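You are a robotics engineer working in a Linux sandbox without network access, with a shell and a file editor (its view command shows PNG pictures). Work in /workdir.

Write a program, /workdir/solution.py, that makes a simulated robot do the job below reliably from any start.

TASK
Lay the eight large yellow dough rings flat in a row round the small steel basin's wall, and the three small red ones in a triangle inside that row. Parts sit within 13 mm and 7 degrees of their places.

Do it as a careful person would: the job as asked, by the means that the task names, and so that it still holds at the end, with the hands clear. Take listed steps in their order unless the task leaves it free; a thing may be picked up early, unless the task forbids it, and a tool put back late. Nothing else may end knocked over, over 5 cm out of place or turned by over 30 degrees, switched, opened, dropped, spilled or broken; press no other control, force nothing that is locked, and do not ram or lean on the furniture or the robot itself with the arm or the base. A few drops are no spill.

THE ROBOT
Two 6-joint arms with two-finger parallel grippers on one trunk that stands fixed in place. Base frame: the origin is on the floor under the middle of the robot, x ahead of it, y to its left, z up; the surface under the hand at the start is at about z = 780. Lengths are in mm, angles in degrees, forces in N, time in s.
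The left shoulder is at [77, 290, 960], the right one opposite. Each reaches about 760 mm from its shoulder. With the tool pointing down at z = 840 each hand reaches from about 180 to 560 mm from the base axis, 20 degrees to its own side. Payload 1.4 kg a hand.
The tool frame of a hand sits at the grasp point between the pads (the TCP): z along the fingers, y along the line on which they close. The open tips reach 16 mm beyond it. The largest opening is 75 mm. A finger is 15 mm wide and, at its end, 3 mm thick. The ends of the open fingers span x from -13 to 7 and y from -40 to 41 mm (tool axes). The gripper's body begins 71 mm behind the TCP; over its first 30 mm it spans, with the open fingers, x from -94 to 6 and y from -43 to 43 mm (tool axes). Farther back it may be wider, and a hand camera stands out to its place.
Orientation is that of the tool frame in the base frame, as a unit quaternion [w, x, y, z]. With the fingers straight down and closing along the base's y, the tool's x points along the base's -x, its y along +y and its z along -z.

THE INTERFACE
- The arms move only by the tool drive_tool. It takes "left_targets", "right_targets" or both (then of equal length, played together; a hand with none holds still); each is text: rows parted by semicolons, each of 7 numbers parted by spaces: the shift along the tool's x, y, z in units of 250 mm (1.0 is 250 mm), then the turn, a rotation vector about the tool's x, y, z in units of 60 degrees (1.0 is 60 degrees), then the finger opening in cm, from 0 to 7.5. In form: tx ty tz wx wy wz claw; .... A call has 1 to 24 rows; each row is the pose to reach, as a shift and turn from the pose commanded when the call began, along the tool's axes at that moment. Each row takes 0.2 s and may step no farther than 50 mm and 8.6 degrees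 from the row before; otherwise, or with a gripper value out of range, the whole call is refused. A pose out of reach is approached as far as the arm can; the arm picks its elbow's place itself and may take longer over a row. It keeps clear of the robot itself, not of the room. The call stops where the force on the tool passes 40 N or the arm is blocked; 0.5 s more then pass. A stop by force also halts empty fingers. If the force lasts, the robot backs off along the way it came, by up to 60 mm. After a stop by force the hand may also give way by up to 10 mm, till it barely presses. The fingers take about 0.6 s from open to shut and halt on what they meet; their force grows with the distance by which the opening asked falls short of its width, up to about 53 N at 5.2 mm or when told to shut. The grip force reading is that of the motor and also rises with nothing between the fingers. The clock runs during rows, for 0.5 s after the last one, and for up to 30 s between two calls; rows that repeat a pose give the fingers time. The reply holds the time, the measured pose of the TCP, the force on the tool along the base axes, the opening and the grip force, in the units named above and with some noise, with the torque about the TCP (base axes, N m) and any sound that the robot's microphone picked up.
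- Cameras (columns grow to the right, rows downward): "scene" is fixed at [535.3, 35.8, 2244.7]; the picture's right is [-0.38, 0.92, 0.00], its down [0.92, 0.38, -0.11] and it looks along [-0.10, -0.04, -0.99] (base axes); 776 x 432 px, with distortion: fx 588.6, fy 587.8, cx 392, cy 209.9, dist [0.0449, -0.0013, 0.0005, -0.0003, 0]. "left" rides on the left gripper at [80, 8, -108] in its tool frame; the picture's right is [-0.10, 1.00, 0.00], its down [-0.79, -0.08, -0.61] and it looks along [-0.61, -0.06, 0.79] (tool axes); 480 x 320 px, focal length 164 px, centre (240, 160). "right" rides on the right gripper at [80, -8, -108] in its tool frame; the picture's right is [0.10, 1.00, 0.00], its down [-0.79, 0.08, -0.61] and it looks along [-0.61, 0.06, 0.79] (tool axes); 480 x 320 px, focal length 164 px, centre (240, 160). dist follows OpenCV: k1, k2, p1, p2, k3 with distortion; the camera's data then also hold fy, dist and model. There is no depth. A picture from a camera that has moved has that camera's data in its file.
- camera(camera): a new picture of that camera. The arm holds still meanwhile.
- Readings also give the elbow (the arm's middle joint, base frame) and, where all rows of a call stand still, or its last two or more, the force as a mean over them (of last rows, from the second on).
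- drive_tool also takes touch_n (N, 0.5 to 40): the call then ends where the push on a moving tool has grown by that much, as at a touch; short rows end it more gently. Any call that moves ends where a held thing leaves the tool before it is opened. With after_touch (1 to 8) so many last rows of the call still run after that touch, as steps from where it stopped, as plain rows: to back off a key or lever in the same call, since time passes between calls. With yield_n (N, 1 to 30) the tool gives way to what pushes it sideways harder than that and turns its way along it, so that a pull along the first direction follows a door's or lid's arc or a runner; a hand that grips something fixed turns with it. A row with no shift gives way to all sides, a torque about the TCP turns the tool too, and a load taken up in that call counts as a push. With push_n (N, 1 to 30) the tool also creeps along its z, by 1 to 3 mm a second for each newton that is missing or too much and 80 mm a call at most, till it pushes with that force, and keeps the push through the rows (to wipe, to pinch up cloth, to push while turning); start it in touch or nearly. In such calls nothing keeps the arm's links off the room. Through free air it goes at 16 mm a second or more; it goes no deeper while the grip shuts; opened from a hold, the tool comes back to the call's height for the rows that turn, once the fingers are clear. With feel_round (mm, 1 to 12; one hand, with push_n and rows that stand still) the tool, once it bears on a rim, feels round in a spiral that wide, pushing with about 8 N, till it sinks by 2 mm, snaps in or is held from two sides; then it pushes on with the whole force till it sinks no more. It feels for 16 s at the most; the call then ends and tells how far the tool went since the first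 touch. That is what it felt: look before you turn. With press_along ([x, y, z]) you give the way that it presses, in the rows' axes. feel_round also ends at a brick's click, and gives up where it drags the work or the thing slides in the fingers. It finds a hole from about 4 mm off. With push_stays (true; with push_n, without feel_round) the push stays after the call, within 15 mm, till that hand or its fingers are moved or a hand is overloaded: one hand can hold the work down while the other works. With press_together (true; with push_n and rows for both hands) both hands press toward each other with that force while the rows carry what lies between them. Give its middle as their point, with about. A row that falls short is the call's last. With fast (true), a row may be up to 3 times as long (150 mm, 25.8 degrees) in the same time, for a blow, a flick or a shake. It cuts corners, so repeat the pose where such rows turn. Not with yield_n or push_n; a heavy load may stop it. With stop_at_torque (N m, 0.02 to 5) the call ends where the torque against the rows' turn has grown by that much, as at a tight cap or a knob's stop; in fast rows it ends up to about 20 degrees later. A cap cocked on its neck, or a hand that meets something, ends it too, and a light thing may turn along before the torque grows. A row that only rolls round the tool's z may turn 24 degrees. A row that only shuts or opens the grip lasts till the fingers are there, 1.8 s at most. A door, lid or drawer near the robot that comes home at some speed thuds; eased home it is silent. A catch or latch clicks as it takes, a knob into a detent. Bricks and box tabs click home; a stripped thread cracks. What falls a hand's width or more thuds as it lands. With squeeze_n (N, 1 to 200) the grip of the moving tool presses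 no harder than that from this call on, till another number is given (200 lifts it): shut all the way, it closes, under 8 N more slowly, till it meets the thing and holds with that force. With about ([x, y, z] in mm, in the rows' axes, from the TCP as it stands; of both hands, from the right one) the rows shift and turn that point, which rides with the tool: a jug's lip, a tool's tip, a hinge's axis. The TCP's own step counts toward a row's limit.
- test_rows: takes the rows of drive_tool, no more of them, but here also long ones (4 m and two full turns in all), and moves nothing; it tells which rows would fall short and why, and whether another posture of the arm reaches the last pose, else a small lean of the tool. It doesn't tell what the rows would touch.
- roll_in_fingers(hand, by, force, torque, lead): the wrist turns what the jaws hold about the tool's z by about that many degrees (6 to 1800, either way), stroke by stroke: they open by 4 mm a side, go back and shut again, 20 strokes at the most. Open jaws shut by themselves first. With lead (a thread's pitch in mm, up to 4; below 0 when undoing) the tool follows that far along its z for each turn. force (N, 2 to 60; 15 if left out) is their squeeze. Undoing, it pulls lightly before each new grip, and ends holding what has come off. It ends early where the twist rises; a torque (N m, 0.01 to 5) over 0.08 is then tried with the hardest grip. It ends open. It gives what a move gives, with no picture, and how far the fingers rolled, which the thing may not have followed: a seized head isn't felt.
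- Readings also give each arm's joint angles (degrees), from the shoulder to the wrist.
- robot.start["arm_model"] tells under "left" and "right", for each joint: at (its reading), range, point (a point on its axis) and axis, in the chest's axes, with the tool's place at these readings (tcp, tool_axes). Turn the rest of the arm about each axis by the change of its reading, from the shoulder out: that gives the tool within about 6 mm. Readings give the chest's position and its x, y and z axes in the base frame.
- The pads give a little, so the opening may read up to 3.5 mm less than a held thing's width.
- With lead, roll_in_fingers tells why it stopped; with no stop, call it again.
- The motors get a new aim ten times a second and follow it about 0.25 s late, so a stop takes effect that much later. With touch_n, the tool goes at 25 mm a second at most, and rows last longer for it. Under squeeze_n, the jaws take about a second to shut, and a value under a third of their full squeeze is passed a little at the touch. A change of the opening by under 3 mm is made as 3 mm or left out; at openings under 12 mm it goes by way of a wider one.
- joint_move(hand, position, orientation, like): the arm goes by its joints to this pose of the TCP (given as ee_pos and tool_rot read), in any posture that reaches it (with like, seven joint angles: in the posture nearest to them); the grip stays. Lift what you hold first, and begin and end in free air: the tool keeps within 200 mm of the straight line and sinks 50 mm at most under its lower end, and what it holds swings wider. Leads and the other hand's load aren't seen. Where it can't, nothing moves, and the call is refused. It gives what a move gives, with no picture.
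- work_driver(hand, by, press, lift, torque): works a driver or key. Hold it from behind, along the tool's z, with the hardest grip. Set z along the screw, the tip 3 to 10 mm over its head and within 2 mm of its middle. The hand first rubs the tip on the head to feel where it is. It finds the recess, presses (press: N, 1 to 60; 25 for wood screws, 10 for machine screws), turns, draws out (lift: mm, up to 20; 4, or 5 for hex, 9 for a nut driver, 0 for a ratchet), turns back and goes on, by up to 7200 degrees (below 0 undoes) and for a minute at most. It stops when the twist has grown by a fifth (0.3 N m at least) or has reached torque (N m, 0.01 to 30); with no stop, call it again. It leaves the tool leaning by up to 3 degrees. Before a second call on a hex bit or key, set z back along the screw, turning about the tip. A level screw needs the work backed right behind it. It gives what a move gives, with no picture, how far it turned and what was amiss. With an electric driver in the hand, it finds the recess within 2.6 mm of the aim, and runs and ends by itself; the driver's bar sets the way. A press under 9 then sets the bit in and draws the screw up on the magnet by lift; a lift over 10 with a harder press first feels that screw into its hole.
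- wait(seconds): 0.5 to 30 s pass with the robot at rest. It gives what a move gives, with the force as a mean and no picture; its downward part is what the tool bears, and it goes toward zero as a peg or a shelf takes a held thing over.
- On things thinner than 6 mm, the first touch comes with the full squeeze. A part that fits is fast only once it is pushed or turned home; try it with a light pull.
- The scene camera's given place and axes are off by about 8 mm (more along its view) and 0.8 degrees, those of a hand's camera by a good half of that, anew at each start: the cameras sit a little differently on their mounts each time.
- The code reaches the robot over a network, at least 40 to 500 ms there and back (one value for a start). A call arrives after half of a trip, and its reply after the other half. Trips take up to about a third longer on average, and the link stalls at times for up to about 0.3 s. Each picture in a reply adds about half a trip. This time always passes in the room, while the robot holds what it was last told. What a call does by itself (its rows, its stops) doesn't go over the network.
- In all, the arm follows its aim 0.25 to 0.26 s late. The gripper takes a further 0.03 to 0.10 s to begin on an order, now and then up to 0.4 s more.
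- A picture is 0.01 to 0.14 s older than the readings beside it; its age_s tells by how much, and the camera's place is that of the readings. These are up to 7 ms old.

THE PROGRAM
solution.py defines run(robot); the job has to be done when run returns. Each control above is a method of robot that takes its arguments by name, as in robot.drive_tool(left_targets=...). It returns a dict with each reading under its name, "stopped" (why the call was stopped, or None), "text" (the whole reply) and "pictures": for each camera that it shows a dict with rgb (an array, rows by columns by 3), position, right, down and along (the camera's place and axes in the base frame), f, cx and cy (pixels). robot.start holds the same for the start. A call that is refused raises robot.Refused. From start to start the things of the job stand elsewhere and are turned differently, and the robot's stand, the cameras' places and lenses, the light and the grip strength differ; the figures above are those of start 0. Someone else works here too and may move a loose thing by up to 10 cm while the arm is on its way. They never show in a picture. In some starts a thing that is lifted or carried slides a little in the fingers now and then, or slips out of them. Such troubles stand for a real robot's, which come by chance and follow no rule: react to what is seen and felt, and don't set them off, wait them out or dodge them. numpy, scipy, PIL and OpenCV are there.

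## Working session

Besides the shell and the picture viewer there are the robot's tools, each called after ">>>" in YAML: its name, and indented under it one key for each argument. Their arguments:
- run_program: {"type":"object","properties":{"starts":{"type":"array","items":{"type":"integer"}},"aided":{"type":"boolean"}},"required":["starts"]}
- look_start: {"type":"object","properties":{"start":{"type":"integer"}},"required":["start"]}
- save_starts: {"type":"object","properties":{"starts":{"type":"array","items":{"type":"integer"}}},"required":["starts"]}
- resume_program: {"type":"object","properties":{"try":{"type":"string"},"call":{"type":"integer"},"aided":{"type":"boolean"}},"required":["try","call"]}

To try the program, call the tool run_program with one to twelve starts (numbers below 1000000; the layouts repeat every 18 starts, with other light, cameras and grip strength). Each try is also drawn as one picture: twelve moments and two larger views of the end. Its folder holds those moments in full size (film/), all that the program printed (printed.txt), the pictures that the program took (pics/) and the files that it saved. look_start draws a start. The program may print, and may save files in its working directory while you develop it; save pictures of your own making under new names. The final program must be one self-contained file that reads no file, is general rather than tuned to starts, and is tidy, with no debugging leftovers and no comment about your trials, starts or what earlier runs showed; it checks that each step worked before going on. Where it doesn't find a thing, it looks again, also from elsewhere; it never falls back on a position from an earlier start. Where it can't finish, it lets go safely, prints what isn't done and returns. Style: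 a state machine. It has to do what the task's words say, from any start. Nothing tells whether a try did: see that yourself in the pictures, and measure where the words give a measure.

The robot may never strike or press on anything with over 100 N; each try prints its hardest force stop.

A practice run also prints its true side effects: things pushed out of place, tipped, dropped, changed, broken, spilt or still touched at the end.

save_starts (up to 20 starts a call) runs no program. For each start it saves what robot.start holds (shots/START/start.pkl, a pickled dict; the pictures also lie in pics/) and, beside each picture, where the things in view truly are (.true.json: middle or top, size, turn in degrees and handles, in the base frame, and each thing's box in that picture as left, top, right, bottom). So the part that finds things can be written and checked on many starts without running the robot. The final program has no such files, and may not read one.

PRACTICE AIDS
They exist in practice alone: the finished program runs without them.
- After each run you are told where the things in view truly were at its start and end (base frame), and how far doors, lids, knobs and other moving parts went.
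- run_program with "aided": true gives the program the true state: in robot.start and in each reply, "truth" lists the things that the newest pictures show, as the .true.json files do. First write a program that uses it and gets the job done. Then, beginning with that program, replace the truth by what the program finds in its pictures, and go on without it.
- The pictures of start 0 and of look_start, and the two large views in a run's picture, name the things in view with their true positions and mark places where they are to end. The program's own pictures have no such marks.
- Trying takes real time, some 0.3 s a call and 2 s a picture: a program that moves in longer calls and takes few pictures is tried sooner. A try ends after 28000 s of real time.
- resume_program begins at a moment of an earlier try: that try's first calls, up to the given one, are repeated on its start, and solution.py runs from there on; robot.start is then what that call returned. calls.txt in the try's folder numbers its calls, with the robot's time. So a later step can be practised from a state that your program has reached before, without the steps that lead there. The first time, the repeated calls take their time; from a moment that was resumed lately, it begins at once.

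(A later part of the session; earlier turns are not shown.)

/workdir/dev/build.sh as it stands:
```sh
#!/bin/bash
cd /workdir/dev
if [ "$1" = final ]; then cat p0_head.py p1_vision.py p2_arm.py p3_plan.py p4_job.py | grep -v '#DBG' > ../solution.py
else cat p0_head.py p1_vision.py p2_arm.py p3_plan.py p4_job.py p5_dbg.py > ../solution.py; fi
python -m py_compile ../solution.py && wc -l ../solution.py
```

```bash
cd /workdir; cat dev/p4_job.py
```

```text
# ---------------------------------------------------------------------------- the job

State = Enum("State", "SURVEY CALIBRATE SEARCH DECIDE SLIDE APPROACH GRASP CARRY LAY INSPECT RECOVER FINISH DONE")
MOST_VISITS = {State.SURVEY: 90, State.CALIBRATE: 5, State.CARRY: 80, State.RECOVER: 20}
MOST_TRIES = 8                                # for each ring
MOST_SLIDES = 6                               # of the basin
STAGES = (26.0, 13.0)                         # on its way down, the hand stops to look at these heights
RELEASE = 4.0                                 # the fingers open so much wider than a ring


def match(seen, known):
    """Pair the things that a hand camera shows with known ones, allowing for a common shift."""
    pairs = [(a, b) for a in seen for b in known if a.kind == b.kind and apart(a.centre, b.centre) < 90]
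    if not pairs:
        return []
    shifts = np.array([b.centre - a.centre for a, b in pairs])
    agree = apart(shifts[:, None], shifts) < 15
    best = np.argmax(agree.sum(1) - norm(shifts) / 40)
    return [pair for pair, fits in zip(pairs, agree[best]) if fits]


class Job:
    """The state machine: each state is a method that returns the next state."""

    def __init__(self, robot):
        self.robot = robot
        self.arms = []
        self.arms += [Arm(robot, side, self.arms) for side in ("left", "right")]
        self.table = None
        self.transfer = None                  # the one under way
        self.rotation = self.target = None    # how and where its ring is to be set down
        self.tried_places = []
        self.searched = set()
        self.stroke = None                    # how the basin is to be slid
        self.slides = 0
        self.basin_home = None                # where the basin stood before it was drawn nearer
        self.firmer = 0.0                     # by so much the fingers close farther once rings have slipped
        self.calibrated = False

    def run(self):
        state, visits = State.SURVEY, Counter()
        while state is not State.DONE:
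            visits[state] += 1
            if visits[state] > MOST_VISITS.get(state, np.inf):
                state = State.FINISH
            dbg("==", state.name)  #DBG
            try:
                state = getattr(self, state.name.lower())()
            except (Stopped, self.robot.Refused) as reason:
                print(f"{state.name.lower()} was cut short: {reason}")
                state = State.RECOVER

    # Finding things

    def survey(self):
        """With both arms out of the way, see what lies where."""
        for arm in self.arms:
            arm.park()
            arm.refit()
        for _ in range(3):
            view = View(self.robot.camera(camera="scene")["pictures"]["scene"])
            rim = find_basin(view, Grid(*WORKSPACE), (30, 30, 1.5))
            if rim:
                break
        else:
            rim = next(filter(None, (find_basin(*picture, (30, 30, 5), 3.0) for picture in self.sweep())), None)
        if not rim:
            print("The basin is nowhere to be seen.")
            self.table = None
            return State.FINISH
        table = Table(view, at_height(rim.centre, RIM_Z))
        if self.table:
            table.inherit(self.table)
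        self.table = table
        dbg_table(table)  #DBG
        if not self.calibrated:               # it holds only if none of its landmarks was moved meanwhile
            self.calibrated = all(arm.landmarks and all(table.shows(place) for *_, place in arm.landmarks)
                                  for arm in self.arms)
        return State.DECIDE if self.calibrated else State.CALIBRATE

    def sweep(self):
        """Hand camera pictures of all the table within reach, each with a grid for its middle."""
        for arm in self.arms:
            inward = -np.sign(arm.kinematics.base[1])
            for azimuth, radius in ((35, 380), (30, 560), (0, 540), (0, 350), (-25, 380)):
                point = at_height(arm.kinematics.base + radius * heading(inward * azimuth), TABLE_Z)
                pose = viewpoint(arm, self.table, point, 0.0)
                if pose:
                    arm.travel(*pose)
                    yield arm.look(), Grid(point - 200, point + 200)
            arm.park()

    def search(self):
        """Look with the hand cameras for rings that the scene camera doesn't show."""
        table = self.table
        for view, grid in self.sweep():
            for ring in find_rings(view, grid, table.resting, (30, 30, 8), 30.0):
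                near = any(other.kind == ring.kind and apart(other.centre, ring.centre) < 15 for other in table.rings)
                if table.lacks(ring.kind) and not near:
                    table.seat(ring, ring.normal)
                    table.rings.append(replace(ring, sightings=[]))
            if not any(map(table.lacks, COUNT)):
                break
        return State.SURVEY

    def calibrate(self):
        """Learn how each arm's readings and camera sit in the scene camera's frame."""
        table = self.table
        for arm in self.arms:
            arm.forget()
            own = [ring.centre for ring in table.rings if ring.centre[1] * arm.kinematics.base[1] > 0]
            middle = np.mean(own, 0) if own else at_height(arm.kinematics.base + (380, 0, 0), BOARD_Z)
            between = (middle + table.basin) / 2
            aims = [(table.basin, 0), (middle, -60), (middle, 60), (between, 0), (table.basin, 60), (table.basin, -60)]
            for count, (point, roll) in enumerate(aims + [(between, -50), (between, 50)]):
                pose = viewpoint(arm, table, point, roll)
                if not pose or (count >= len(aims) and arm.knows_fingertips()):
                    continue
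                if arm.opening < 75.0:
                    arm.open(75.0)
                arm.travel(*pose)
                view = arm.look()
                if not arm.knows_fingertips():
                    arm.sight_fingertips(view)
                    arm.fit_mount()
                self.take_bearings(arm, view, point)
            arm.park()
        return State.SURVEY

    def take_bearings(self, arm, view, point, least=1):
        """Refit an arm's frame to all that its view shows round a point; tells whether that was enough."""
        table, grid = self.table, Grid(point - 230, point + 230)
        seen = [*find_rings(view, grid, table.resting, (30, 30, 30), 15.0), find_basin(view, grid, (30, 30, 30), 5.0)]
        pairs = match(list(filter(None, seen)), table.rings + [Ring("steel", table.basin)])
        if len(pairs) >= least:
            for thing, known in pairs:
                arm.note(view, thing, known.centre)
                if thing.kind == "steel" and thing.quality > 0.55:
                    arm.note_level(view, thing, known.centre)
            arm.refit()
        dbg(arm.side, "seen", len(seen) - 1, "rim", seen[-1] and seen[-1].centre, "pairs", len(pairs), "tips", [len(r) for r in arm.tip_rays.values()], "mount", arm.mount - arm.given_mount, "offsets", arm.offsets, arm.shift)  #DBG
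        return len(pairs) >= least

    def look(self, arm):
        """A hand camera's picture, and the basin's rim if it is seen near its known place."""
        view, basin = arm.look(), self.table.basin
        rim = apart(view.position, basin) < 260 and locate_basin(view, basin, (6, 6, 3))
        if not rim or apart(rim.centre, basin) > 18:
            return view, None
        view.allow_for_glare(rim.centre)
        return view, rim

    # Choosing

    def decide(self):
        """Choose the next transfer: the yellow row first, and rings astray in the basin before others."""
        table = self.table
        if any(map(table.is_doubtful, table.rings)):
            return State.INSPECT
        for kind in COUNT:
            places = table.free_places(kind)
            if places and farthest(self.arms, np.array(places)) > REACH and self.may_slide(plan_pull(self.arms, table)):
                return State.SLIDE
            loose = [ring for ring in table.rings
                     if ring.kind == kind and not table.is_placed(ring) and ring.tries < MOST_TRIES]
            strays = [ring for ring in loose if table.holds(ring.centre)]
            outside = [ring for ring in loose if ring not in strays]
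            choices = [([ring], place) for ring in strays for place in places + [None]]
            choices += [(outside, place) for place in places if outside]
            for rings, place in choices:
                if place is None or table.roomiest(kind, place, rings[0])[1] > -3:
                    self.transfer = plan_transfer(self.arms, table, rings, place)
                    if self.transfer:
                        dbg_transfer(self.transfer, place)  #DBG
                        return State.APPROACH
            if places and table.lacks(kind) and kind not in self.searched:
                self.searched.add(kind)
                return State.SEARCH
            if places and loose and self.make_room(kind, places[0]):
                return State.DECIDE
        if self.basin_home is not None and apart(table.basin, self.basin_home) > 42:
            back = self.basin_home - table.basin
            if self.may_slide(next(filter(table.lets_slide, np.outer([1.0, 0.85, 0.7], back)), None)):
                return State.SLIDE
        return State.FINISH

    def may_slide(self, shift):
        """Plan the stroke for a shift of the basin; tells whether there is one."""
        self.stroke = shift is not None and self.slides < MOST_SLIDES and plan_slide(self.arms, self.table, shift)
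        dbg("  slide", shift, self.stroke and self.stroke[0].side)  #DBG
        return bool(self.stroke)

    def make_room(self, kind, place):
        """Mark the placed ring that crowds a place most for laying anew; tells whether there is one."""
        gaps = self.table.gaps(kind, place)[1:]
        crowding = [(gap, ring) for gap, ring in zip(gaps, self.table.rings)
                    if gap < 0 and self.table.is_placed(ring) and ring.tries < MOST_TRIES]
        if crowding:
            ring = min(crowding, key=lambda entry: entry[0])[1]
            ring.faulty = ring.examined = True
        return bool(crowding)

    def slide(self):
        """With open fingers, draw the basin nearer by the inside of its wall or push it back by the outside."""
        arm, rotation, (start, end) = self.stroke
        self.slides += 1
        if self.basin_home is None:
            self.basin_home = self.table.basin
        arm.open(60.0)
        arm.hover(start, rotation)
        view, rim = self.look(arm)
        dbg("  rim", rim and rim.centre - self.table.basin)  #DBG
        if rim:
            arm.anchor(view, rim, self.table.basin)
            arm.hover(start, rotation)
            arm.lower(start, rotation)
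            arm.follow([arm.solve(point, rotation) for point in (end, end + 10 * unit(start - end))], 6.0)
            arm.rise()
        return State.SURVEY

    # Picking up

    def approach(self):
        """Hover over the ring and see how it lies; plan anew where that is not as was thought."""
        arm, ring = self.transfer.arm, self.transfer.ring
        ring.tries += 1
        arm.open(approach_opening(self.table, ring))
        for attempt in range(4):
            grip, normal, height = self.transfer.grip, ring.normal, ring.centre[2]
            arm.hover(grip.position, grip.rotation)
            view, _ = self.look(arm)
            seen = locate_ring(view, ring, 15.0, (10, 10, 5), 25.0)
            dbg_seen("hover", arm, ring, seen)  #DBG
            if not seen:
                if attempt == 0 and self.take_bearings(arm, view, ring.centre, 2):
                    continue
                if ring.guessed:
                    self.table.rings.remove(ring)
                self.note_failure()
                break
            self.table.seat(ring, seen.normal)
            arm.note(view, seen, ring.centre)
            arm.anchor(view, seen, ring.centre)
            ring.sightings = [(view, ring.centre)] + seen.sightings[1:]
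            if angle_between(normal, ring.normal) < 6 and abs(height - ring.centre[2]) < 2:
                return State.GRASP
            place = self.transfer.place
            self.transfer = plan_transfer([arm], self.table, [ring], place)
            if not self.transfer:             # a pose that no hand could take is more likely seen amiss
                ring.examined = plan_transfer(self.arms, self.table, [ring], place) is not None
                break
            dbg_transfer(self.transfer, None)  #DBG
        return State.SURVEY

    def note_failure(self):
        """Make the next try at this ring measure it anew and come from another side."""
        ring = self.transfer.ring
        ring.failed.append(self.transfer.grip.rotation[:, 0])
        ring.examined = ring.faulty
        ring.sightings = []

    def grasp(self):
        """Lower the fingers on both sides of the ring, close them lightly and lift it."""
        arm, ring, grip = self.transfer.arm, self.transfer.ring, self.transfer.grip
        if self.straddle():
            arm.take(ring.in_tool(grip.position, grip.rotation), GRIP[ring.kind] - self.firmer)
            self.table.rings.remove(ring)
            self.tried_places = []
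            arm.refit()
            arm.rise()
            if arm.check_held(self.look(arm)[0]):
                return State.CARRY
            self.table.rings.append(ring)
            self.firmer = min(self.firmer + 0.4, 1.2)
            arm.lower(grip.position + STAGES[-1] * upward(grip.rotation), grip.rotation)      # in case it is held after all
        self.note_failure()
        arm.let_go(approach_opening(self.table, ring))
        return State.SURVEY

    def straddle(self):
        """Bring the open fingers down by sight; tells whether the ring now lies between them."""
        arm, ring, grip = self.transfer.arm, self.transfer.ring, self.transfer.grip
        sighted, miss = False, 0.0
        for count, height in enumerate(STAGES + STAGES[-1:]):
            if count == len(STAGES) and miss < 4:
                break
            arm.lower(grip.position + height * upward(grip.rotation), grip.rotation)
            view, _ = self.look(arm)
            seen = locate_ring(view, ring, 15.0, (6, 6, 3), 8.0)
            dbg_seen("low %d miss %s" % (height, (arm.pose()[0] - grip.position - height * upward(grip.rotation)) @ grip.rotation), arm, ring, seen)  #DBG
            if seen:
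                arm.anchor(view, seen, ring.centre)
                sighted, miss = True, apart(seen.centre, ring.centre)
        if not sighted:
            return False
        flat = ring.tilt < 10
        touched = arm.touch_down(grip.position, grip.rotation, 4.0 if flat else 1.0)
        dbg("  down", (arm.pose()[0] - grip.position) @ grip.rotation, touched, "bend %.0f" % arm.kinematics.margins(arm.joints)[ELBOW])  #DBG
        if arm.pose()[0][2] > grip.position[2] + 7:       # a finger stands on something
            return False
        if flat and touched:
            arm.note_touch(ring.centre[2] - TUBE)
        return True

    # Setting down

    def carry(self):
        """Bring the ring over its place."""
        arm, place = self.transfer.arm, self.transfer.place
        self.rotation = plan_drop(arm, self.table, place)
        if self.rotation is None:
            return self.divert()
        dbg_drop(arm, self.table, place, self.rotation)  #DBG
        arm.hover(arm.over(place, self.rotation, 0), self.rotation)
        return self.line_up() or State.LAY

    def line_up(self):
        """Look at the held ring, its place and its neighbours, and choose the very point.

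        Returns None if all is well, else the state to go on with.
        """
        arm, place, table = self.transfer.arm, self.transfer.place, self.table
        view, rim = self.look(arm)
        if not arm.check_held(view):
            return self.give_up_ring()
        if table.holds(place):
            dbg("  rim", rim and rim.centre - table.basin, rim and "q %.2f" % rim.quality)  #DBG
            if not rim:
                return self.divert()
            if rim.quality > 0.35:
                arm.note(view, rim, table.basin)
            arm.anchor(view, rim, table.basin)
        seen = find_rings(view, Grid(place - 100, place + 100), table.resting, (6, 6, 1.5), 5.0)
        dbg_neighbours(table, seen)  #DBG
        table.take_in(seen)
        self.target, gap = table.roomiest(arm.held.kind, place)
        dbg("  target", self.target - place, "gap %.1f" % gap)  #DBG
        return None if gap > -4 else self.divert()

    def give_up_ring(self):
        """The ring is neither seen nor felt: open the fingers low down, in case it is there after all."""
        arm = self.transfer.arm
        print(f"A {arm.held.kind} ring seems to have left the fingers.")
        self.firmer = min(self.firmer + 0.4, 1.2)
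        arm.lower(arm.over(self.transfer.place, self.rotation, STAGES[-1] + 3), self.rotation)
        arm.let_go(arm.held.width + RELEASE)
        return State.SURVEY

    def divert(self):
        """The place can't be used: head for a spare spot on a board instead."""
        transfer, table = self.transfer, self.table
        transfer.arm.rise()
        self.tried_places.append(transfer.place)
        spots = [spot for spot in table.spare_spots(transfer.ring.kind) if not table.holds(spot)
                 and all(apart(spot, tried) > 30 for tried in self.tried_places)]
        if not spots:
            self.put_back()
            return State.SURVEY
        transfer.place = min(spots, key=lambda spot: apart(spot, transfer.ring.centre))
        transfer.arm.refit()
        return State.CARRY

    def lay(self):
        """Lower the ring by sight, set it down and let go."""
        arm, rotation = self.transfer.arm, self.rotation
        for height in STAGES:
            arm.lower(arm.over(self.target, rotation, height), rotation)
            dbg("  low %d miss" % height, arm.pose()[0] - arm.over(self.target, rotation, height))  #DBG
            instead = self.line_up()
            if instead:
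                return instead
        touched = arm.touch_down(arm.over(self.target, rotation, 0), rotation, 3.0)
        dbg("  laid", arm.pose()[0] - arm.over(self.target, rotation, 0), touched, "bend %.0f" % arm.kinematics.margins(arm.joints)[ELBOW])  #DBG
        self.table.rings.append(Ring(arm.held.kind, self.target, tries=self.transfer.ring.tries))
        arm.let_go(arm.held.width + RELEASE)
        dbg_laid(self)  #DBG
        return State.SURVEY

    def put_back(self):
        """Set the held ring down where it was taken from."""
        arm, grip = self.transfer.arm, self.transfer.grip
        arm.refit()
        arm.hover(grip.position, grip.rotation)
        arm.touch_down(grip.position, grip.rotation, 0.0)
        arm.let_go(arm.held.width + RELEASE)

    # Checking

    def inspect(self):
        """See from several sides whether the rings that lie close to something lie flat."""
        table = self.table
        rings = list(filter(table.is_doubtful, table.rings))
        middle = np.mean([ring.centre for ring in rings], 0)
        arm = min(self.arms, key=lambda arm: apart(arm.kinematics.base, middle))
        views = []
        for pose in filter(None, (viewpoint(arm, table, middle, roll, 235.0) for roll in (-70, 0, 70))):
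            arm.travel(*pose)
            view, rim = self.look(arm)
            if rim:
                arm.anchor(view, rim, table.basin)
                views.append(view)
        for ring in rings:
            ring.examined = True
            seen = list(filter(None, (locate_ring(view, ring, 7.5, (5, 5, 3), 5.0) for view in views)))
            if ring.guessed and not seen:
                table.rings.remove(ring)
            if len(seen) > 1:
                normal = fit_outline(ring.kind, [one.sightings[0] for one in seen], UP, (5, 5, 3), 20.0)[1]
                dbg_inspect(table, ring, seen, normal)  #DBG
                if angle_between(normal, UP) > 6:
                    ring.faulty = True
                    table.seat(ring, normal)
        return State.SURVEY

    def recover(self):
        """After a stop: get clear, and lay aside any ring that is held."""
        for arm in self.arms:
            if arm.held:
                return self.divert()
            if not arm.parked:
                arm.rise()
        return State.SURVEY

    def finish(self):
        """Leave the hands empty and clear, and say what is not done."""
        for arm in self.arms:
            try:
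                if arm.held:
                    self.put_back()
                arm.park()
            except (Stopped, self.robot.Refused) as reason:
                print(f"The {arm.side} hand could not be brought clear: {reason}")
        missing = {kind: len(self.table.free_places(kind)) if self.table else count for kind, count in COUNT.items()}
        for kind, count in missing.items():
            if count:
                print(f"Not done: {count} of the {COUNT[kind]} {kind} rings are not flat in their places.")
        if not any(missing.values()):
            print("All rings lie in their places.")
        return State.DONE


def run(robot):
    Job(robot).run()
```

```bash
cd /workdir; cat dev/p5_dbg.py; ls runs | tail -15
```

```text
# ---- development wrapper
import pickle, time, traceback
np.set_printoptions(precision=1, suppress=True, linewidth=200)
LIMIT = 1700
_L = {"log": [], "truth": {}, "clock": 0.0, "f": None, "t0": time.time()}

def dbg(*a):
    if _L["f"] is None: _L["f"] = open("dbg.txt", "w")
    if a and a[0] == "==": a = a + ("t=%.0f call=%d" % (_L["clock"], len(_L["log"])),)
    print(*a, file=_L["f"], flush=True)

def _true(kind, point):
    """True ring nearest to a table-frame point; returns it with its centre in the table frame."""
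    off = _L.get("off")
    c = [x for x in _L["truth"].get("last", []) if "dough ring" in x["name"] and kind in x["name"]]
    if off is None or not c: return None
    x = min(c, key=lambda x: apart(off(np.array(x["centre"])), point))
    return off(np.array(x["centre"])), x["tilt"]

def dbg_table(t):
    T = _L["truth"].get("last", [])
    s = ""
    b = [x for x in T if "small steel basin" in x["name"]]
    if b:
        b = np.array(b[0]["centre"]); d = at_height(t.basin - b, 0)
        B = np.array([x["centre"] for x in T if "dough ring" in x["name"]]); A = np.array([r.centre for r in t.rings])
        if "off" not in _L:
            D = apart(A[:, None], B + d); j = D.argmin(1); ok = D.min(1) < 25
            za, zb = A[ok, 0] + 1j * A[ok, 1], B[j[ok], 0] + 1j * B[j[ok], 1]
            k = np.linalg.lstsq(np.c_[zb, np.ones(len(zb))], za, rcond=None)[0]
            _L["off"] = lambda p: np.array([(k[0] * (p[0] + 1j * p[1]) + k[1]).real, (k[0] * (p[0] + 1j * p[1]) + k[1]).imag, p[2]])
            dbg("  scene scale %.4f turn %.2f" % (abs(k[0]), np.angle(k[0], deg=True)))
        s = "basin err %s TRUE " % (t.basin - _L["off"](b))[:2] + " ".join("r%.1f/a%.0f/z%.1f/t%.0f" % (apart(c, b), bearing(c - b), c[2], x["tilt"]) for x in T if "dough ring" in x["name"] for c in [np.array(x["centre"])] if apart(c, b) < 119)
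    if _L.get("laid") and "off" in _L:
        kind, target, R, b0 = _L.pop("laid"); x = _true(kind, target)
        if x: dbg("  LAYERR", kind, "basin" if apart(target, b0) < 119 else "board", (x[0] - target) @ R, "tilt %.0f" % x[1], "basin moved %.1f" % apart(b0, t.basin))
    dbg("  table", t.basin[:2], len(t.rings), "placed", sum(map(t.is_placed, t.rings)), "phase", {k: round(float(v)) for k, v in t.phase.items()}, s)
    dbg("   in basin", " ".join("r%.1f/a%.0f%s" % (apart(r.centre, t.basin), bearing(r.centre - t.basin), "F" * r.faulty) for r in t.rings if t.holds(r.centre)))

def dbg_transfer(t, place):
    a = t.arm; j = a.solve(t.grip.position, t.grip.rotation); w = (a.kinematics.gearing @ j + a.kinematics.zero)[3:]
    dbg("  transfer", a.side, t.ring.kind, t.ring.centre, "tilt %.0f" % t.ring.tilt, "->", t.place, "" if place is None or place is t.place else "RELAY", "cost %.1f" % t.cost, "slant %.0f" % np.degrees(np.arcsin(t.grip.normal[0])), "wrist", w, "tries", t.ring.tries)

def dbg_drop(arm, t, place, R):
    j = arm.solve(arm.over(place, R, 0), R); w = (arm.kinematics.gearing @ j + arm.kinematics.zero)[3:]
    dbg("  drop wrist", w, "closing vs radial %.0f" % ((bearing(R[:, 1]) - bearing(place - t.basin) + 90) % 180 - 90), "back vs inward %.0f" % angle_between(unit(at_height(R[:, 0], 0)), unit(at_height(place - t.basin, 0))), "ring tilt %.0f" % arm.held.carried(np.zeros(3), R).tilt, "clear wall %.1f rings %.1f" % _clear(arm, t, place, R))

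def _clear(arm, t, place, R):
    p = arm.over(place, R, 0); pts = p + np.vstack([finger(GRIP[arm.held.kind], s).reshape(-1, 3) for s in (-1, 1)]) @ R.T
    return t.wall_distance(pts).min(), min([r.distance(pts).min() for r in t.rings] + [99])

def dbg_seen(tag, arm, ring, seen):
    x = _true(ring.kind, ring.centre)
    dbg(" ", tag, "NONE" if seen is None else "d %s tilt %.0f dir %.0f q %.2f" % (seen.centre - ring.centre, seen.tilt, bearing(seen.normal), seen.quality), "guess tilt %.0f dir %.0f" % (ring.tilt, bearing(ring.normal)), "" if x is None else "true d %s tilt %.0f" % (x[0] - ring.centre, x[1]))

def dbg_held(arm, g, seen):
    p, R = arm.pose(); h = seen.in_tool(p, R) if seen else None
    x = _true(g.kind, g.carried(p, R).centre)
    dbg("  held", g.centre, np.degrees(np.arcsin(g.normal[:2])), "->", "NONE" if h is None else "d %s %s q %.2f" % (h.centre - g.centre, np.degrees(np.arcsin(h.normal[:2]) - np.arcsin(g.normal[:2])), seen.quality), "sq %.1f w %.1f" % (arm.squeeze, arm.width), "exp tilt %.0f" % g.carried(p, R).tilt, "" if x is None else "true d %s tilt %.0f" % ((x[0] - p) @ R - g.centre, x[1]))

def dbg_neighbours(t, seen):
    out = []
    for r in seen:
        x = _true(r.kind, r.centre); k = t.ring_at(r.kind, r.centre, 12)
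        out.append("%s%s q%.1f" % ("NEW" if k is None else "", r.centre - (x[0] if x else k.centre if k else 0), r.quality))
    if out: dbg("  near", *out)

def dbg_inspect(t, ring, seen, normal):
    x = _true(ring.kind, ring.centre)
    dbg("  inspect", ring.kind, "n", len(seen), "tilt %.1f" % angle_between(normal, UP), "single", np.array([s.tilt for s in seen]), "q", np.array([s.quality * 10 for s in seen]), "gaps", np.sort(t.gaps(ring.kind, ring.centre, ring))[:2], "" if x is None else "true tilt %.1f" % x[1])

def dbg_laid(job):
    _L["laid"] = (job.transfer.ring.kind, job.target.copy(), job.rotation, job.table.basin.copy())

class _Spy:
    def __init__(self, robot):
        self._r, self.start, self.Refused = robot, robot.start, robot.Refused
    def __getattr__(self, name):
        def call(**kw):
            r = getattr(self._r, name)(**kw)
            _L["clock"] = r.get("clock", _L["clock"])
            if r.get("truth"):
                T = r["truth"]; _L["truth"]["last"] = T.get("things", T) if isinstance(T, dict) else T
            _L["log"].append((name, kw, r))
            if _L["clock"] > LIMIT: raise KeyError("dev limit")
            if r.get("stopped"): dbg("  STOPPED", name, r["stopped"][:90])
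            return r
        return call

def run(robot):
    try:
        _L["job"] = Job(_Spy(robot)); _L["job"].run()
    except Exception:
        dbg(traceback.format_exc()); print(traceback.format_exc()[-300:])
    finally:
        print("clock %.0f calls %d real %.0f" % (_L["clock"], len(_L["log"]), time.time() - _L["t0"]))
        pickle.dump((robot.start, _L["log"]), open("log.pkl", "wb"))
041_start59
041_start77
041_start95
042_start1
042_start10
042_start12
042_start13
042_start15
042_start16
042_start17
042_start2
042_start3
042_start4
042_start6
042_start8
```

```bash
cd /workdir; dev/build.sh
```

```text
1855 ../solution.py
```

>>> run_program:
  starts: [1,9,4]
  aided: true

```text
start 1: the program ran to its end; ended at 1018 s after 596 calls; force stops 0; side effects: none; picture: runs/043_start1/film.png
truly, at the start (base frame, mm): small steel basin middle [638.0, -56.0, 799.0], turned -88.0 degrees; large yellow dough ring middle [479.0, 403.0, 797.0], turned -171.0 degrees; large yellow dough ring middle [476.0, 320.0, 797.0], turned -136.0 degrees; large yellow dough ring middle [479.0, 235.0, 797.0], turned -163.0 degrees; large yellow dough ring middle [436.0, 90.0, 792.0], turned -100.0 degrees; large yellow dough ring middle [572.0, 440.0, 797.0], turned -93.0 degrees; large yellow dough ring middle [566.0, 318.0, 797.0], turned -165.0 degrees; large yellow dough ring middle [566.0, 231.0, 797.0], turned -13.0 degrees; large yellow dough ring middle [564.0, 148.0, 797.0], turned -74.0 degrees; small red dough ring middle [479.0, -324.0, 793.0], turned 20.0 degrees; small red dough ring middle [562.0, -362.0, 797.0], turned 174.0 degrees; small red dough ring middle [560.0, -448.0, 797.0], turned -63.0 degrees; bottle cap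 middle [560.0, 692.0, 1028.0], turned -90.0 degrees; narrow pastry board middle [534.0, -348.0, 786.0], turned -87.0 degrees; wide pastry board middle [520.0, 275.0, 786.0], turned -90.0 degrees; green water bottle middle [560.0, 692.0, 907.0], turned -90.0 degrees
truly, at the end (base frame, mm): small steel basin middle [505.0, -89.0, 799.0], turned -87.0 degrees; large yellow dough ring middle [551.0, -32.0, 789.0], turned -171.0 degrees; large yellow dough ring middle [451.0, -40.0, 789.0], turned -176.0 degrees; large yellow dough ring middle [559.0, -141.0, 789.0], turned 59.0 degrees; large yellow dough ring middle [580.0, -81.0, 789.0], turned -20.0 degrees; large yellow dough ring middle [457.0, -148.0, 789.0], turned 74.0 degrees; large yellow dough ring middle [430.0, -97.0, 789.0], turned -164.0 degrees; large yellow dough ring middle [509.0, -165.0, 789.0], turned 9.0 degrees; large yellow dough ring middle [497.0, -13.0, 789.0], turned -115.0 degrees; small red dough ring middle [494.0, -111.0, 789.0], turned 46.0 degrees; small red dough ring middle [530.0, -91.0, 789.0], turned -140.0 degrees; small red dough ring middle [491.0, -64.0, 789.0], turned 6.0 degrees
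truly, parts that move: hanging ring turns from -1 (shut) to 100 (open) degrees: -0.4 at the start, -0.4 to -0.4 on the way, -0.4 at the end; kitchen scale tare button slides from 0 (shut) to 2 (open) mm: -0 at the start, -0 to -0 on the way, -0 at the end
All rings lie in their places.
clock 1018 calls 596 real 1641

start 9: the program ran to its end; ended at 1285 s after 597 calls; force stops 0; side effects: none; picture: runs/043_start9/film.png
truly, at the start (base frame, mm): small steel basin middle [552.0, -143.0, 799.0], turned -89.0 degrees; large yellow dough ring middle [463.0, 355.0, 797.0], turned -160.0 degrees; large yellow dough ring middle [464.0, 231.0, 797.0], turned -137.0 degrees; large yellow dough ring middle [465.0, 147.0, 797.0], turned -164.0 degrees; large yellow dough ring middle [474.0, 34.0, 797.0], turned 93.0 degrees; large yellow dough ring middle [553.0, 315.0, 797.0], turned 90.0 degrees; large yellow dough ring middle [554.0, 227.0, 797.0], turned -166.0 degrees; large yellow dough ring middle [552.0, 141.0, 797.0], turned -14.0 degrees; large yellow dough ring middle [561.0, 30.0, 797.0], turned 168.0 degrees; small red dough ring middle [539.0, -323.0, 797.0], turned 155.0 degrees; small red dough ring middle [539.0, -396.0, 797.0], turned -74.0 degrees; small red dough ring middle [446.0, -516.0, 797.0], turned -39.0 degrees; bottle cap middle [560.0, 592.0, 1028.0], turned -90.0 degrees; green water bottle middle [560.0, 592.0, 907.0], turned -90.0 degrees; narrow pastry board middle [514.0, -425.0, 786.0], turned -117.0 degrees; wide pastry board middle [507.0, 186.0, 786.0], turned -91.0 degrees
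truly, at the end (base frame, mm): small steel basin middle [520.0, -160.0, 799.0], turned -86.0 degrees; large yellow dough ring middle [519.0, -236.0, 789.0], turned -77.0 degrees; large yellow dough ring middle [570.0, -106.0, 789.0], turned -35.0 degrees; large yellow dough ring middle [569.0, -210.0, 789.0], turned -121.0 degrees; large yellow dough ring middle [593.0, -158.0, 789.0], turned 71.0 degrees; large yellow dough ring middle [517.0, -83.0, 789.0], turned -29.0 degrees; large yellow dough ring middle [468.0, -215.0, 789.0], turned 157.0 degrees; large yellow dough ring middle [466.0, -105.0, 789.0], turned 65.0 degrees; large yellow dough ring middle [445.0, -159.0, 789.0], turned 92.0 degrees; small red dough ring middle [543.0, -160.0, 789.0], turned 109.0 degrees; small red dough ring middle [508.0, -182.0, 789.0], turned 81.0 degrees; small red dough ring middle [507.0, -136.0, 789.0], turned -171.0 degrees; bottle cap middle [560.0, 592.0, 1028.0], turned -90.0 degrees
truly, parts that move: hanging ring turns from -1 (shut) to 100 (open) degrees: -0.4 at the start, -0.4 to -0.4 on the way, -0.4 at the end; kitchen scale tare button slides from 0 (shut) to 2 (open) mm: -0 at the start, -0 to -0 on the way, -0 at the end
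All rings lie in their places.
clock 1284 calls 597 real 1977

start 4: the program ran to its end; ended at 699 s after 397 calls; force stops 0; side effects: none; picture: runs/043_start4/film.png
truly, at the start (base frame, mm): small steel basin middle [390.0, -143.0, 799.0], turned 6.0 degrees; large yellow dough ring middle [243.0, 354.0, 794.0], turned -117.0 degrees; large yellow dough ring middle [236.0, 246.0, 797.0], turned -94.0 degrees; large yellow dough ring middle [267.0, 148.0, 797.0], turned -166.0 degrees; large yellow dough ring middle [239.0, 53.0, 797.0], turned 127.0 degrees; large yellow dough ring middle [395.0, 358.0, 793.0], turned 36.0 degrees; large yellow dough ring middle [404.0, 221.0, 794.0], turned 23.0 degrees; large yellow dough ring middle [354.0, 139.0, 797.0], turned -16.0 degrees; large yellow dough ring middle [389.0, 47.0, 796.0], turned -166.0 degrees; small red dough ring middle [339.0, -358.0, 795.0], turned -122.0 degrees; small red dough ring middle [343.0, -472.0, 795.0], turned -54.0 degrees; small red dough ring middle [321.0, -554.0, 797.0], turned 151.0 degrees; bottle cap middle [360.0, 592.0, 1028.0], turned -90.0 degrees; green water bottle middle [360.0, 592.0, 907.0], turned -90.0 degrees; narrow pastry board middle [292.0, -442.0, 786.0], turned -88.0 degrees; wide pastry board middle [310.0, 185.0, 786.0], turned -93.0 degrees
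truly, at the end (base frame, mm): small steel basin middle [387.0, -142.0, 799.0], turned 6.0 degrees; large yellow dough ring middle [391.0, -69.0, 789.0], turned -171.0 degrees; large yellow dough ring middle [335.0, -197.0, 789.0], turned -36.0 degrees; large yellow dough ring middle [463.0, -142.0, 789.0], turned 134.0 degrees; large yellow dough ring middle [439.0, -197.0, 789.0], turned -125.0 degrees; large yellow dough ring middle [333.0, -87.0, 789.0], turned -41.0 degrees; large yellow dough ring middle [313.0, -142.0, 789.0], turned -120.0 degrees; large yellow dough ring middle [441.0, -90.0, 789.0], turned 30.0 degrees; large yellow dough ring middle [385.0, -218.0, 789.0], turned -114.0 degrees; small red dough ring middle [375.0, -120.0, 789.0], turned 150.0 degrees; small red dough ring middle [375.0, -164.0, 789.0], turned 23.0 degrees; small red dough ring middle [410.0, -141.0, 789.0], turned 140.0 degrees; bottle cap middle [360.0, 592.0, 1028.0], turned -90.0 degrees; green water bottle middle [360.0, 592.0, 907.0], turned -90.0 degrees; narrow pastry board middle [292.0, -442.0, 786.0], turned -88.0 degrees
truly, parts that move: pail handle turns from 0 (shut) to 200 (open) degrees: -0 at the start, -0 to -0 on the way, -0 at the end; hanging ring turns from -1 (shut) to 100 (open) degrees: -0.4 at the start, -0.4 to -0.4 on the way, -0.4 at the end; kitchen scale tare button slides from 0 (shut) to 2 (open) mm: -0 at the start, -0 to -0 on the way, -0 at the end
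All rings lie in their places.
clock 699 calls 397 real 1162
```

```bash
cd /workdir; for s in 1 9 4; do echo "#### $s"; grep -E "slide|STOPPED|LAYERR|SLIDE|RECOVER|INSPECT|inspect|RELAY|NONE|Trace" runs/043_start$s/dbg.txt | cut -c1-170; done; tail -8 runs/043_start1/dbg.txt | cut -c1-400
```

```text
#### 1
  slide [-144.9  -38.8    0. ] right
== SLIDE t=120 call=64
  STOPPED drive_tool stopped in row 1 (right hand): the held thing left the tool; the commanded pose is now the
  STOPPED drive_tool stopped in row 7 (right hand): the force on the tool changed by as much as was asked; the 
  LAYERR yellow basin [-0.7  0.5  0.3] tilt 0 basin moved 0.0
  transfer left yellow [461.6 229.4 797. ] tilt 0 -> [423.4 -90.3 789. ] RELAY cost 10.4 slant 10 wrist [  -4.4    8.8 -106.1] tries 0
  STOPPED drive_tool stopped in row 9 (left hand): the force on the tool changed by as much as was asked; the c
  STOPPED drive_tool stopped in row 1 (left hand): the held thing left the tool; the commanded pose is now the 
  STOPPED drive_tool stopped in row 9 (left hand): the force on the tool changed by as much as was asked; the c
  LAYERR yellow basin [4.  3.1 1.1] tilt 0 basin moved 1.2
  STOPPED drive_tool stopped in row 8 (right hand): the force on the tool changed by as much as was asked; the 
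  STOPPED drive_tool stopped in row 1 (right hand): the held thing left the tool; the commanded pose is now the
  LAYERR yellow basin [-1.6 -3.   0.6] tilt 0 basin moved 3.0
  STOPPED drive_tool stopped in row 9 (left hand): the force on the tool changed by as much as was asked; the c
  LAYERR yellow board [ 1.5 -0.5 -0.4] tilt 0 basin moved 0.1
  STOPPED drive_tool stopped in row 10 (left hand): the force on the tool changed by as much as was asked; the 
  STOPPED drive_tool stopped in row 1 (left hand): the held thing left the tool; the commanded pose is now the 
  LAYERR yellow board [ 2.   0.4 -0.5] tilt 0 basin moved 0.0
  STOPPED drive_tool stopped in row 8 (left hand): the force on the tool changed by as much as was asked; the c
  STOPPED drive_tool stopped in row 1 (left hand): the held thing left the tool; the commanded pose is now the 
  STOPPED drive_tool stopped in row 5 (left hand): the force on the tool changed by as much as was asked; the c
  LAYERR yellow basin [ 2.7  1.6 -1.5] tilt 0 basin moved 2.5
  transfer left yellow [549.2 224.8 797. ] tilt 0 -> [425.2 -90.4 789. ] RELAY cost 8.2 slant 10 wrist [ -2.7 -10.5  97.2] tries 0
  STOPPED drive_tool stopped in row 10 (left hand): the force on the tool changed by as much as was asked; the 
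  STOPPED drive_tool stopped in row 8 (left hand): the force on the tool changed by as much as was asked; the c
  LAYERR yellow basin [-0.1 -0.1 -0. ] tilt 0 basin moved 0.0
  STOPPED drive_tool stopped in row 10 (right hand): the force on the tool changed by as much as was asked; the
  STOPPED drive_tool stopped in row 9 (right hand): the force on the tool changed by as much as was asked; the 
  LAYERR yellow basin [ 1.3 -0.9 -0.3] tilt 0 basin moved 0.0
  STOPPED drive_tool stopped in row 9 (left hand): the force on the tool changed by as much as was asked; the c
  STOPPED drive_tool stopped in row 9 (left hand): the force on the tool changed by as much as was asked; the c
  LAYERR yellow basin [ 1.7  0.6 -0.6] tilt 0 basin moved 0.1
  transfer left yellow [557.7 435.1 797. ] tilt 0 -> [425.3 -90.4 789. ] RELAY cost 7.8 slant 10 wrist [  -4.9    8.9 -108.9] tries 0
  STOPPED drive_tool stopped in row 10 (left hand): the force on the tool changed by as much as was asked; the 
  STOPPED drive_tool stopped in row 1 (left hand): the held thing left the tool; the commanded pose is now the 
  STOPPED drive_tool stopped in row 8 (left hand): the force on the tool changed by as much as was asked; the c
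  LAYERR yellow basin [0. 0. 0.] tilt 0 basin moved 0.0
  STOPPED drive_tool stopped in row 9 (right hand): the force on the tool changed by as much as was asked; the 
  STOPPED drive_tool stopped in row 1 (right hand): the held thing left the tool; the commanded pose is now the
  STOPPED drive_tool stopped in row 10 (right hand): the force on the tool changed by as much as was asked; the
  LAYERR yellow basin [ 0.4 -2.6 -0.1] tilt 0 basin moved 0.0
  STOPPED drive_tool stopped in row 9 (left hand): the force on the tool changed by as much as was asked; the c
  STOPPED drive_tool stopped in row 1 (left hand): the held thing left the tool; the commanded pose is now the 
  STOPPED drive_tool stopped in row 5 (left hand): the force on the tool changed by as much as was asked; the c
  LAYERR yellow basin [-3.7  1.7  1. ] tilt 0 basin moved 0.0
== INSPECT t=717 call=431
  inspect yellow n 3 tilt 1.2 single [2.3 0.9 1.5] q [8.4 8.6 8.4] gaps [-0.4  0.4] true tilt 0.0
  inspect yellow n 3 tilt 0.8 single [2.  0.8 5. ] q [7.1 7.4 8.7] gaps [0.4 3.4] true tilt 0.0
  STOPPED drive_tool stopped in row 9 (left hand): the force on the tool changed by as much as was asked; the c
  STOPPED drive_tool stopped in row 1 (left hand): the held thing left the tool; the commanded pose is now the 
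  STOPPED drive_tool stopped in row 8 (left hand): the force on the tool changed by as much as was asked; the c
  LAYERR yellow basin [ 1.3 -0.3 -0.5] tilt 0 basin moved 0.0
  STOPPED drive_tool stopped in row 8 (right hand): the force on the tool changed by as much as was asked; the 
  STOPPED drive_tool stopped in row 10 (right hand): the force on the tool changed by as much as was asked; the
  LAYERR red basin [ 1.4 -2.3 -0.4] tilt 0 basin moved 0.0
  LAYERR red basin [-0.4 -1.3  0. ] tilt 0 basin moved 0.0
  LAYERR red basin [ 3.1 -0.   0.3] tilt 0 basin moved 0.0
  slide [134.7  31.9   0. ] right
== SLIDE t=938 call=561
  slide [134.7  31.9   0. ] right
== SLIDE t=954 call=568
  slide [134.7  31.9   0. ] right
== SLIDE t=970 call=575
  slide [134.7  31.9   0. ] right
== SLIDE t=986 call=582
  slide [134.7  31.9   0. ] right
== SLIDE t=1002 call=589
  slide [134.7  31.9   0. ] False
#### 9
  slide [-36.3 -16.9   0. ] right
== SLIDE t=142 call=60
  STOPPED drive_tool stopped in row 9 (right hand): the force on the tool changed by as much as was asked; the 
  STOPPED drive_tool stopped in row 1 (right hand): the held thing left the tool; the commanded pose is now the
  LAYERR yellow basin [ 1.6 -1.9 -0.7] tilt 0 basin moved 0.0
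  transfer left yellow [478.3 148.2 797. ] tilt 0 -> [476.  52. 797.] RELAY cost 11.8 slant 0 wrist [ 4.4  3.4 92.7] tries 0
  STOPPED drive_tool stopped in row 10 (left hand): the force on the tool changed by as much as was asked; the 
  STOPPED drive_tool stopped in row 1 (left hand): the held thing left the tool; the commanded pose is now the 
  LAYERR yellow board [6.4 3.4 0. ] tilt 0 basin moved 0.0
  STOPPED drive_tool stopped in row 8 (right hand): the force on the tool changed by as much as was asked; the 
  STOPPED drive_tool stopped in row 1 (right hand): the held thing left the tool; the commanded pose is now the
  STOPPED drive_tool stopped in row 8 (right hand): the force on the tool changed by as much as was asked; the 
  LAYERR yellow basin [ 2.6 -1.4 -1.2] tilt 0 basin moved 1.2
  STOPPED drive_tool stopped in row 5 (right hand): the force on the tool changed by as much as was asked; the 
  STOPPED drive_tool stopped in row 4 (right hand): the force on the tool changed by as much as was asked; the 
  transfer left yellow [478.  233.2 797. ] tilt 0 -> [476.  52. 797.] RELAY cost 9.7 slant 0 wrist [ 4.4  3.1 94. ] tries 0
  STOPPED drive_tool stopped in row 9 (left hand): the force on the tool changed by as much as was asked; the c
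  STOPPED drive_tool stopped in row 10 (left hand): the force on the tool changed by as much as was asked; the 
  LAYERR yellow board [-0.8 -5.   0. ] tilt 0 basin moved 0.0
  STOPPED drive_tool stopped in row 9 (right hand): the force on the tool changed by as much as was asked; the 
  STOPPED drive_tool stopped in row 6 (right hand): the force on the tool changed by as much as was asked; the 
  LAYERR yellow basin [-2.1 -2.4 -0.6] tilt 0 basin moved 1.5
  transfer left yellow [478.1 356.9 797. ] tilt 0 -> [476.  52. 797.] RELAY cost 7.7 slant 0 wrist [ 4.4  2.9 15.6] tries 0
  STOPPED drive_tool stopped in row 9 (left hand): the force on the tool changed by as much as was asked; the c
  STOPPED drive_tool stopped in row 1 (left hand): the held thing left the tool; the commanded pose is now the 
  STOPPED drive_tool stopped in row 8 (left hand): the force on the tool changed by as much as was asked; the c
  LAYERR yellow board [-0.7 -2.9  0. ] tilt 0 basin moved 0.0
  STOPPED drive_tool stopped in row 9 (right hand): the force on the tool changed by as much as was asked; the 
  STOPPED drive_tool stopped in row 9 (right hand): the force on the tool changed by as much as was asked; the 
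  LAYERR yellow basin [ 1.8 -0.1 -0.5] tilt 0 basin moved 0.0
  transfer left yellow [567.9 316.8 797. ] tilt 0 -> [476.  52. 797.] RELAY cost 10.4 slant 5 wrist [  2.7  -2.4 106. ] tries 0
  STOPPED drive_tool stopped in row 9 (left hand): the force on the tool changed by as much as was asked; the c
  STOPPED drive_tool stopped in row 1 (left hand): the held thing left the tool; the commanded pose is now the 
  STOPPED drive_tool stopped in row 9 (left hand): the force on the tool changed by as much as was asked; the c
  LAYERR yellow board [-1.9 -3.6 -0.2] tilt 0 basin moved 0.0
  STOPPED drive_tool stopped in row 9 (right hand): the force on the tool changed by as much as was asked; the 
  STOPPED drive_tool stopped in row 7 (right hand): the force on the tool changed by as much as was asked; the 
  LAYERR yellow basin [ 1.6  0.2 -0.6] tilt 0 basin moved 0.3
  transfer left yellow [568.4 228.8 797. ] tilt 0 -> [476.  52. 797.] RELAY cost 7.8 slant 5 wrist [  2.3  -2.3 109.9] tries 0
  STOPPED drive_tool stopped in row 8 (left hand): the force on the tool changed by as much as was asked; the c
  STOPPED drive_tool stopped in row 9 (left hand): the force on the tool changed by as much as was asked; the c
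  LAYERR yellow board [-1.5 -3.8 -0.1] tilt 0 basin moved 0.0
  STOPPED drive_tool stopped in row 9 (right hand): the force on the tool changed by as much as was asked; the 
  STOPPED drive_tool stopped in row 1 (right hand): the held thing left the tool; the commanded pose is now the
  held [-1.   0.  12.9] [-20.   0.] -> NONE sq 1.6 w 49.7 exp tilt 5 true d [ 1.3  0.2 -1.4] tilt 4
  LAYERR yellow basin [-0.3 -1.2  0.1] tilt 0 basin moved 0.0
  transfer left yellow [565.6 142.  797. ] tilt 0 -> [476.  52. 797.] RELAY cost 8.4 slant 10 wrist [  0.2  -6.8 112.2] tries 0
  STOPPED drive_tool stopped in row 8 (left hand): the force on the tool changed by as much as was asked; the c
  STOPPED drive_tool stopped in row 1 (left hand): the held thing left the tool; the commanded pose is now the 
  STOPPED drive_tool stopped in row 8 (left hand): the force on the tool changed by as much as was asked; the c
  LAYERR yellow board [2.5 1.7 0.4] tilt 0 basin moved 0.0
  STOPPED drive_tool stopped in row 10 (right hand): the force on the tool changed by as much as was asked; the
  STOPPED drive_tool stopped in row 8 (right hand): the force on the tool changed by as much as was asked; the 
  LAYERR yellow basin [ 0.8  2.9 -0.3] tilt 0 basin moved 0.0
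  STOPPED drive_tool stopped in row 8 (right hand): the force on the tool changed by as much as was asked; the 
  LAYERR yellow basin [ 1.4 -1.3 -0.5] tilt 0 basin moved 2.2
  STOPPED drive_tool stopped in row 8 (right hand): the force on the tool changed by as much as was asked; the 
  STOPPED drive_tool stopped in row 8 (right hand): the force on the tool changed by as much as was asked; the 
  LAYERR red basin [ 1.2 -1.5 -0.3] tilt 0 basin moved 0.1
  STOPPED drive_tool stopped in row 9 (right hand): the force on the tool changed by as much as was asked; the 
  STOPPED drive_tool stopped in row 9 (right hand): the force on the tool changed by as much as was asked; the 
  LAYERR red basin [-0.1 -0.9  0. ] tilt 0 basin moved 0.1
  STOPPED drive_tool stopped in row 9 (right hand): the force on the tool changed by as much as was asked; the 
  STOPPED drive_tool stopped in row 7 (right hand): the force on the tool changed by as much as was asked; the 
  LAYERR red basin [1.  0.9 0. ] tilt 0 basin moved 0.2
#### 4
  STOPPED drive_tool stopped in row 6 (right hand): the force on the tool changed by as much as was asked; the 
  STOPPED drive_tool stopped in row 9 (right hand): the force on the tool changed by as much as was asked; the 
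  LAYERR yellow basin [-1.   2.7  0.2] tilt 0 basin moved 0.6
  STOPPED drive_tool stopped in row 8 (right hand): the force on the tool changed by as much as was asked; the 
  LAYERR yellow basin [ 0.9  0.2 -0.1] tilt 0 basin moved 0.2
  STOPPED drive_tool stopped in row 9 (right hand): the force on the tool changed by as much as was asked; the 
  STOPPED drive_tool stopped in row 9 (right hand): the force on the tool changed by as much as was asked; the 
  LAYERR yellow basin [-0.7  1.4  0.3] tilt 0 basin moved 0.6
  STOPPED drive_tool stopped in row 9 (right hand): the force on the tool changed by as much as was asked; the 
  LAYERR yellow basin [ 0.   2.3 -0. ] tilt 0 basin moved 0.8
  STOPPED drive_tool stopped in row 6 (left hand): the force on the tool changed by as much as was asked; the c
  STOPPED drive_tool stopped in row 4 (left hand): the force on the tool changed by as much as was asked; the c
  LAYERR yellow basin [-2.   2.4  0.3] tilt 0 basin moved 0.0
  STOPPED drive_tool stopped in row 3 (right hand): the force on the tool changed by as much as was asked; the 
  STOPPED drive_tool stopped in row 7 (right hand): the force on the tool changed by as much as was asked; the 
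  LAYERR yellow basin [0.2 0.  0. ] tilt 0 basin moved 0.0
  STOPPED drive_tool stopped in row 7 (left hand): the force on the tool changed by as much as was asked; the c
  LAYERR yellow basin [ 2.4  1.2 -0.2] tilt 0 basin moved 0.2
  STOPPED drive_tool stopped in row 9 (left hand): the force on the tool changed by as much as was asked; the c
  STOPPED drive_tool stopped in row 6 (left hand): the force on the tool changed by as much as was asked; the c
  STOPPED drive_tool stopped in row 5 (left hand): the force on the tool changed by as much as was asked; the c
  LAYERR yellow basin [-0.3 -2.   0.1] tilt 0 basin moved 2.3
  STOPPED drive_tool stopped in row 10 (right hand): the force on the tool changed by as much as was asked; the
  STOPPED drive_tool stopped in row 8 (right hand): the force on the tool changed by as much as was asked; the 
  LAYERR red basin [3.3 1.3 0. ] tilt 0 basin moved 0.0
  STOPPED drive_tool stopped in row 9 (right hand): the force on the tool changed by as much as was asked; the 
  LAYERR red basin [-0.9  0.1  0.3] tilt 0 basin moved 0.1
  STOPPED drive_tool stopped in row 7 (right hand): the force on the tool changed by as much as was asked; the 
  STOPPED drive_tool stopped in row 1 (right hand): the held thing left the tool; the commanded pose is now the
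  STOPPED drive_tool stopped in row 8 (right hand): the force on the tool changed by as much as was asked; the 
  LAYERR red basin [ 0.6  0.5 -0.2] tilt 0 basin moved 0.1
    fingers 60.0 -> 60.1 / 0.0
  rim None
== SURVEY t=1013 call=593
  table [484.9 -97.6] 11 placed 11 phase {'yellow': 51, 'red': 0} basin err [0.2 0.4] TRUE r73.2/a51/z789.0/t0 r72.9/a138/z789.0/t0 r75.0/a-44/z789.0/t0 r75.4/a6/z789.0/t0 r76.1/a-129/z789.0/t0 r75.4/a-174/z789.0/t0 r76.1/a-87/z789.0/t0 r76.4/a96/z789.0/t0 r24.6/a-117/z789.0/t0 r25.1/a-5/z789.0/t0 r28.7/a119/z789.0/t0
   in basin r76.2/a5 r77.1/a-88 r75.0/a-45 r73.5/a51 r76.8/a96 r77.2/a-130 r76.6/a-174 r73.6/a138 r25.0/a-118 r24.8/a-6 r28.6/a119
== DECIDE t=1018 call=596
  slide [134.7  31.9   0. ] False
== FINISH t=1018 call=596
```

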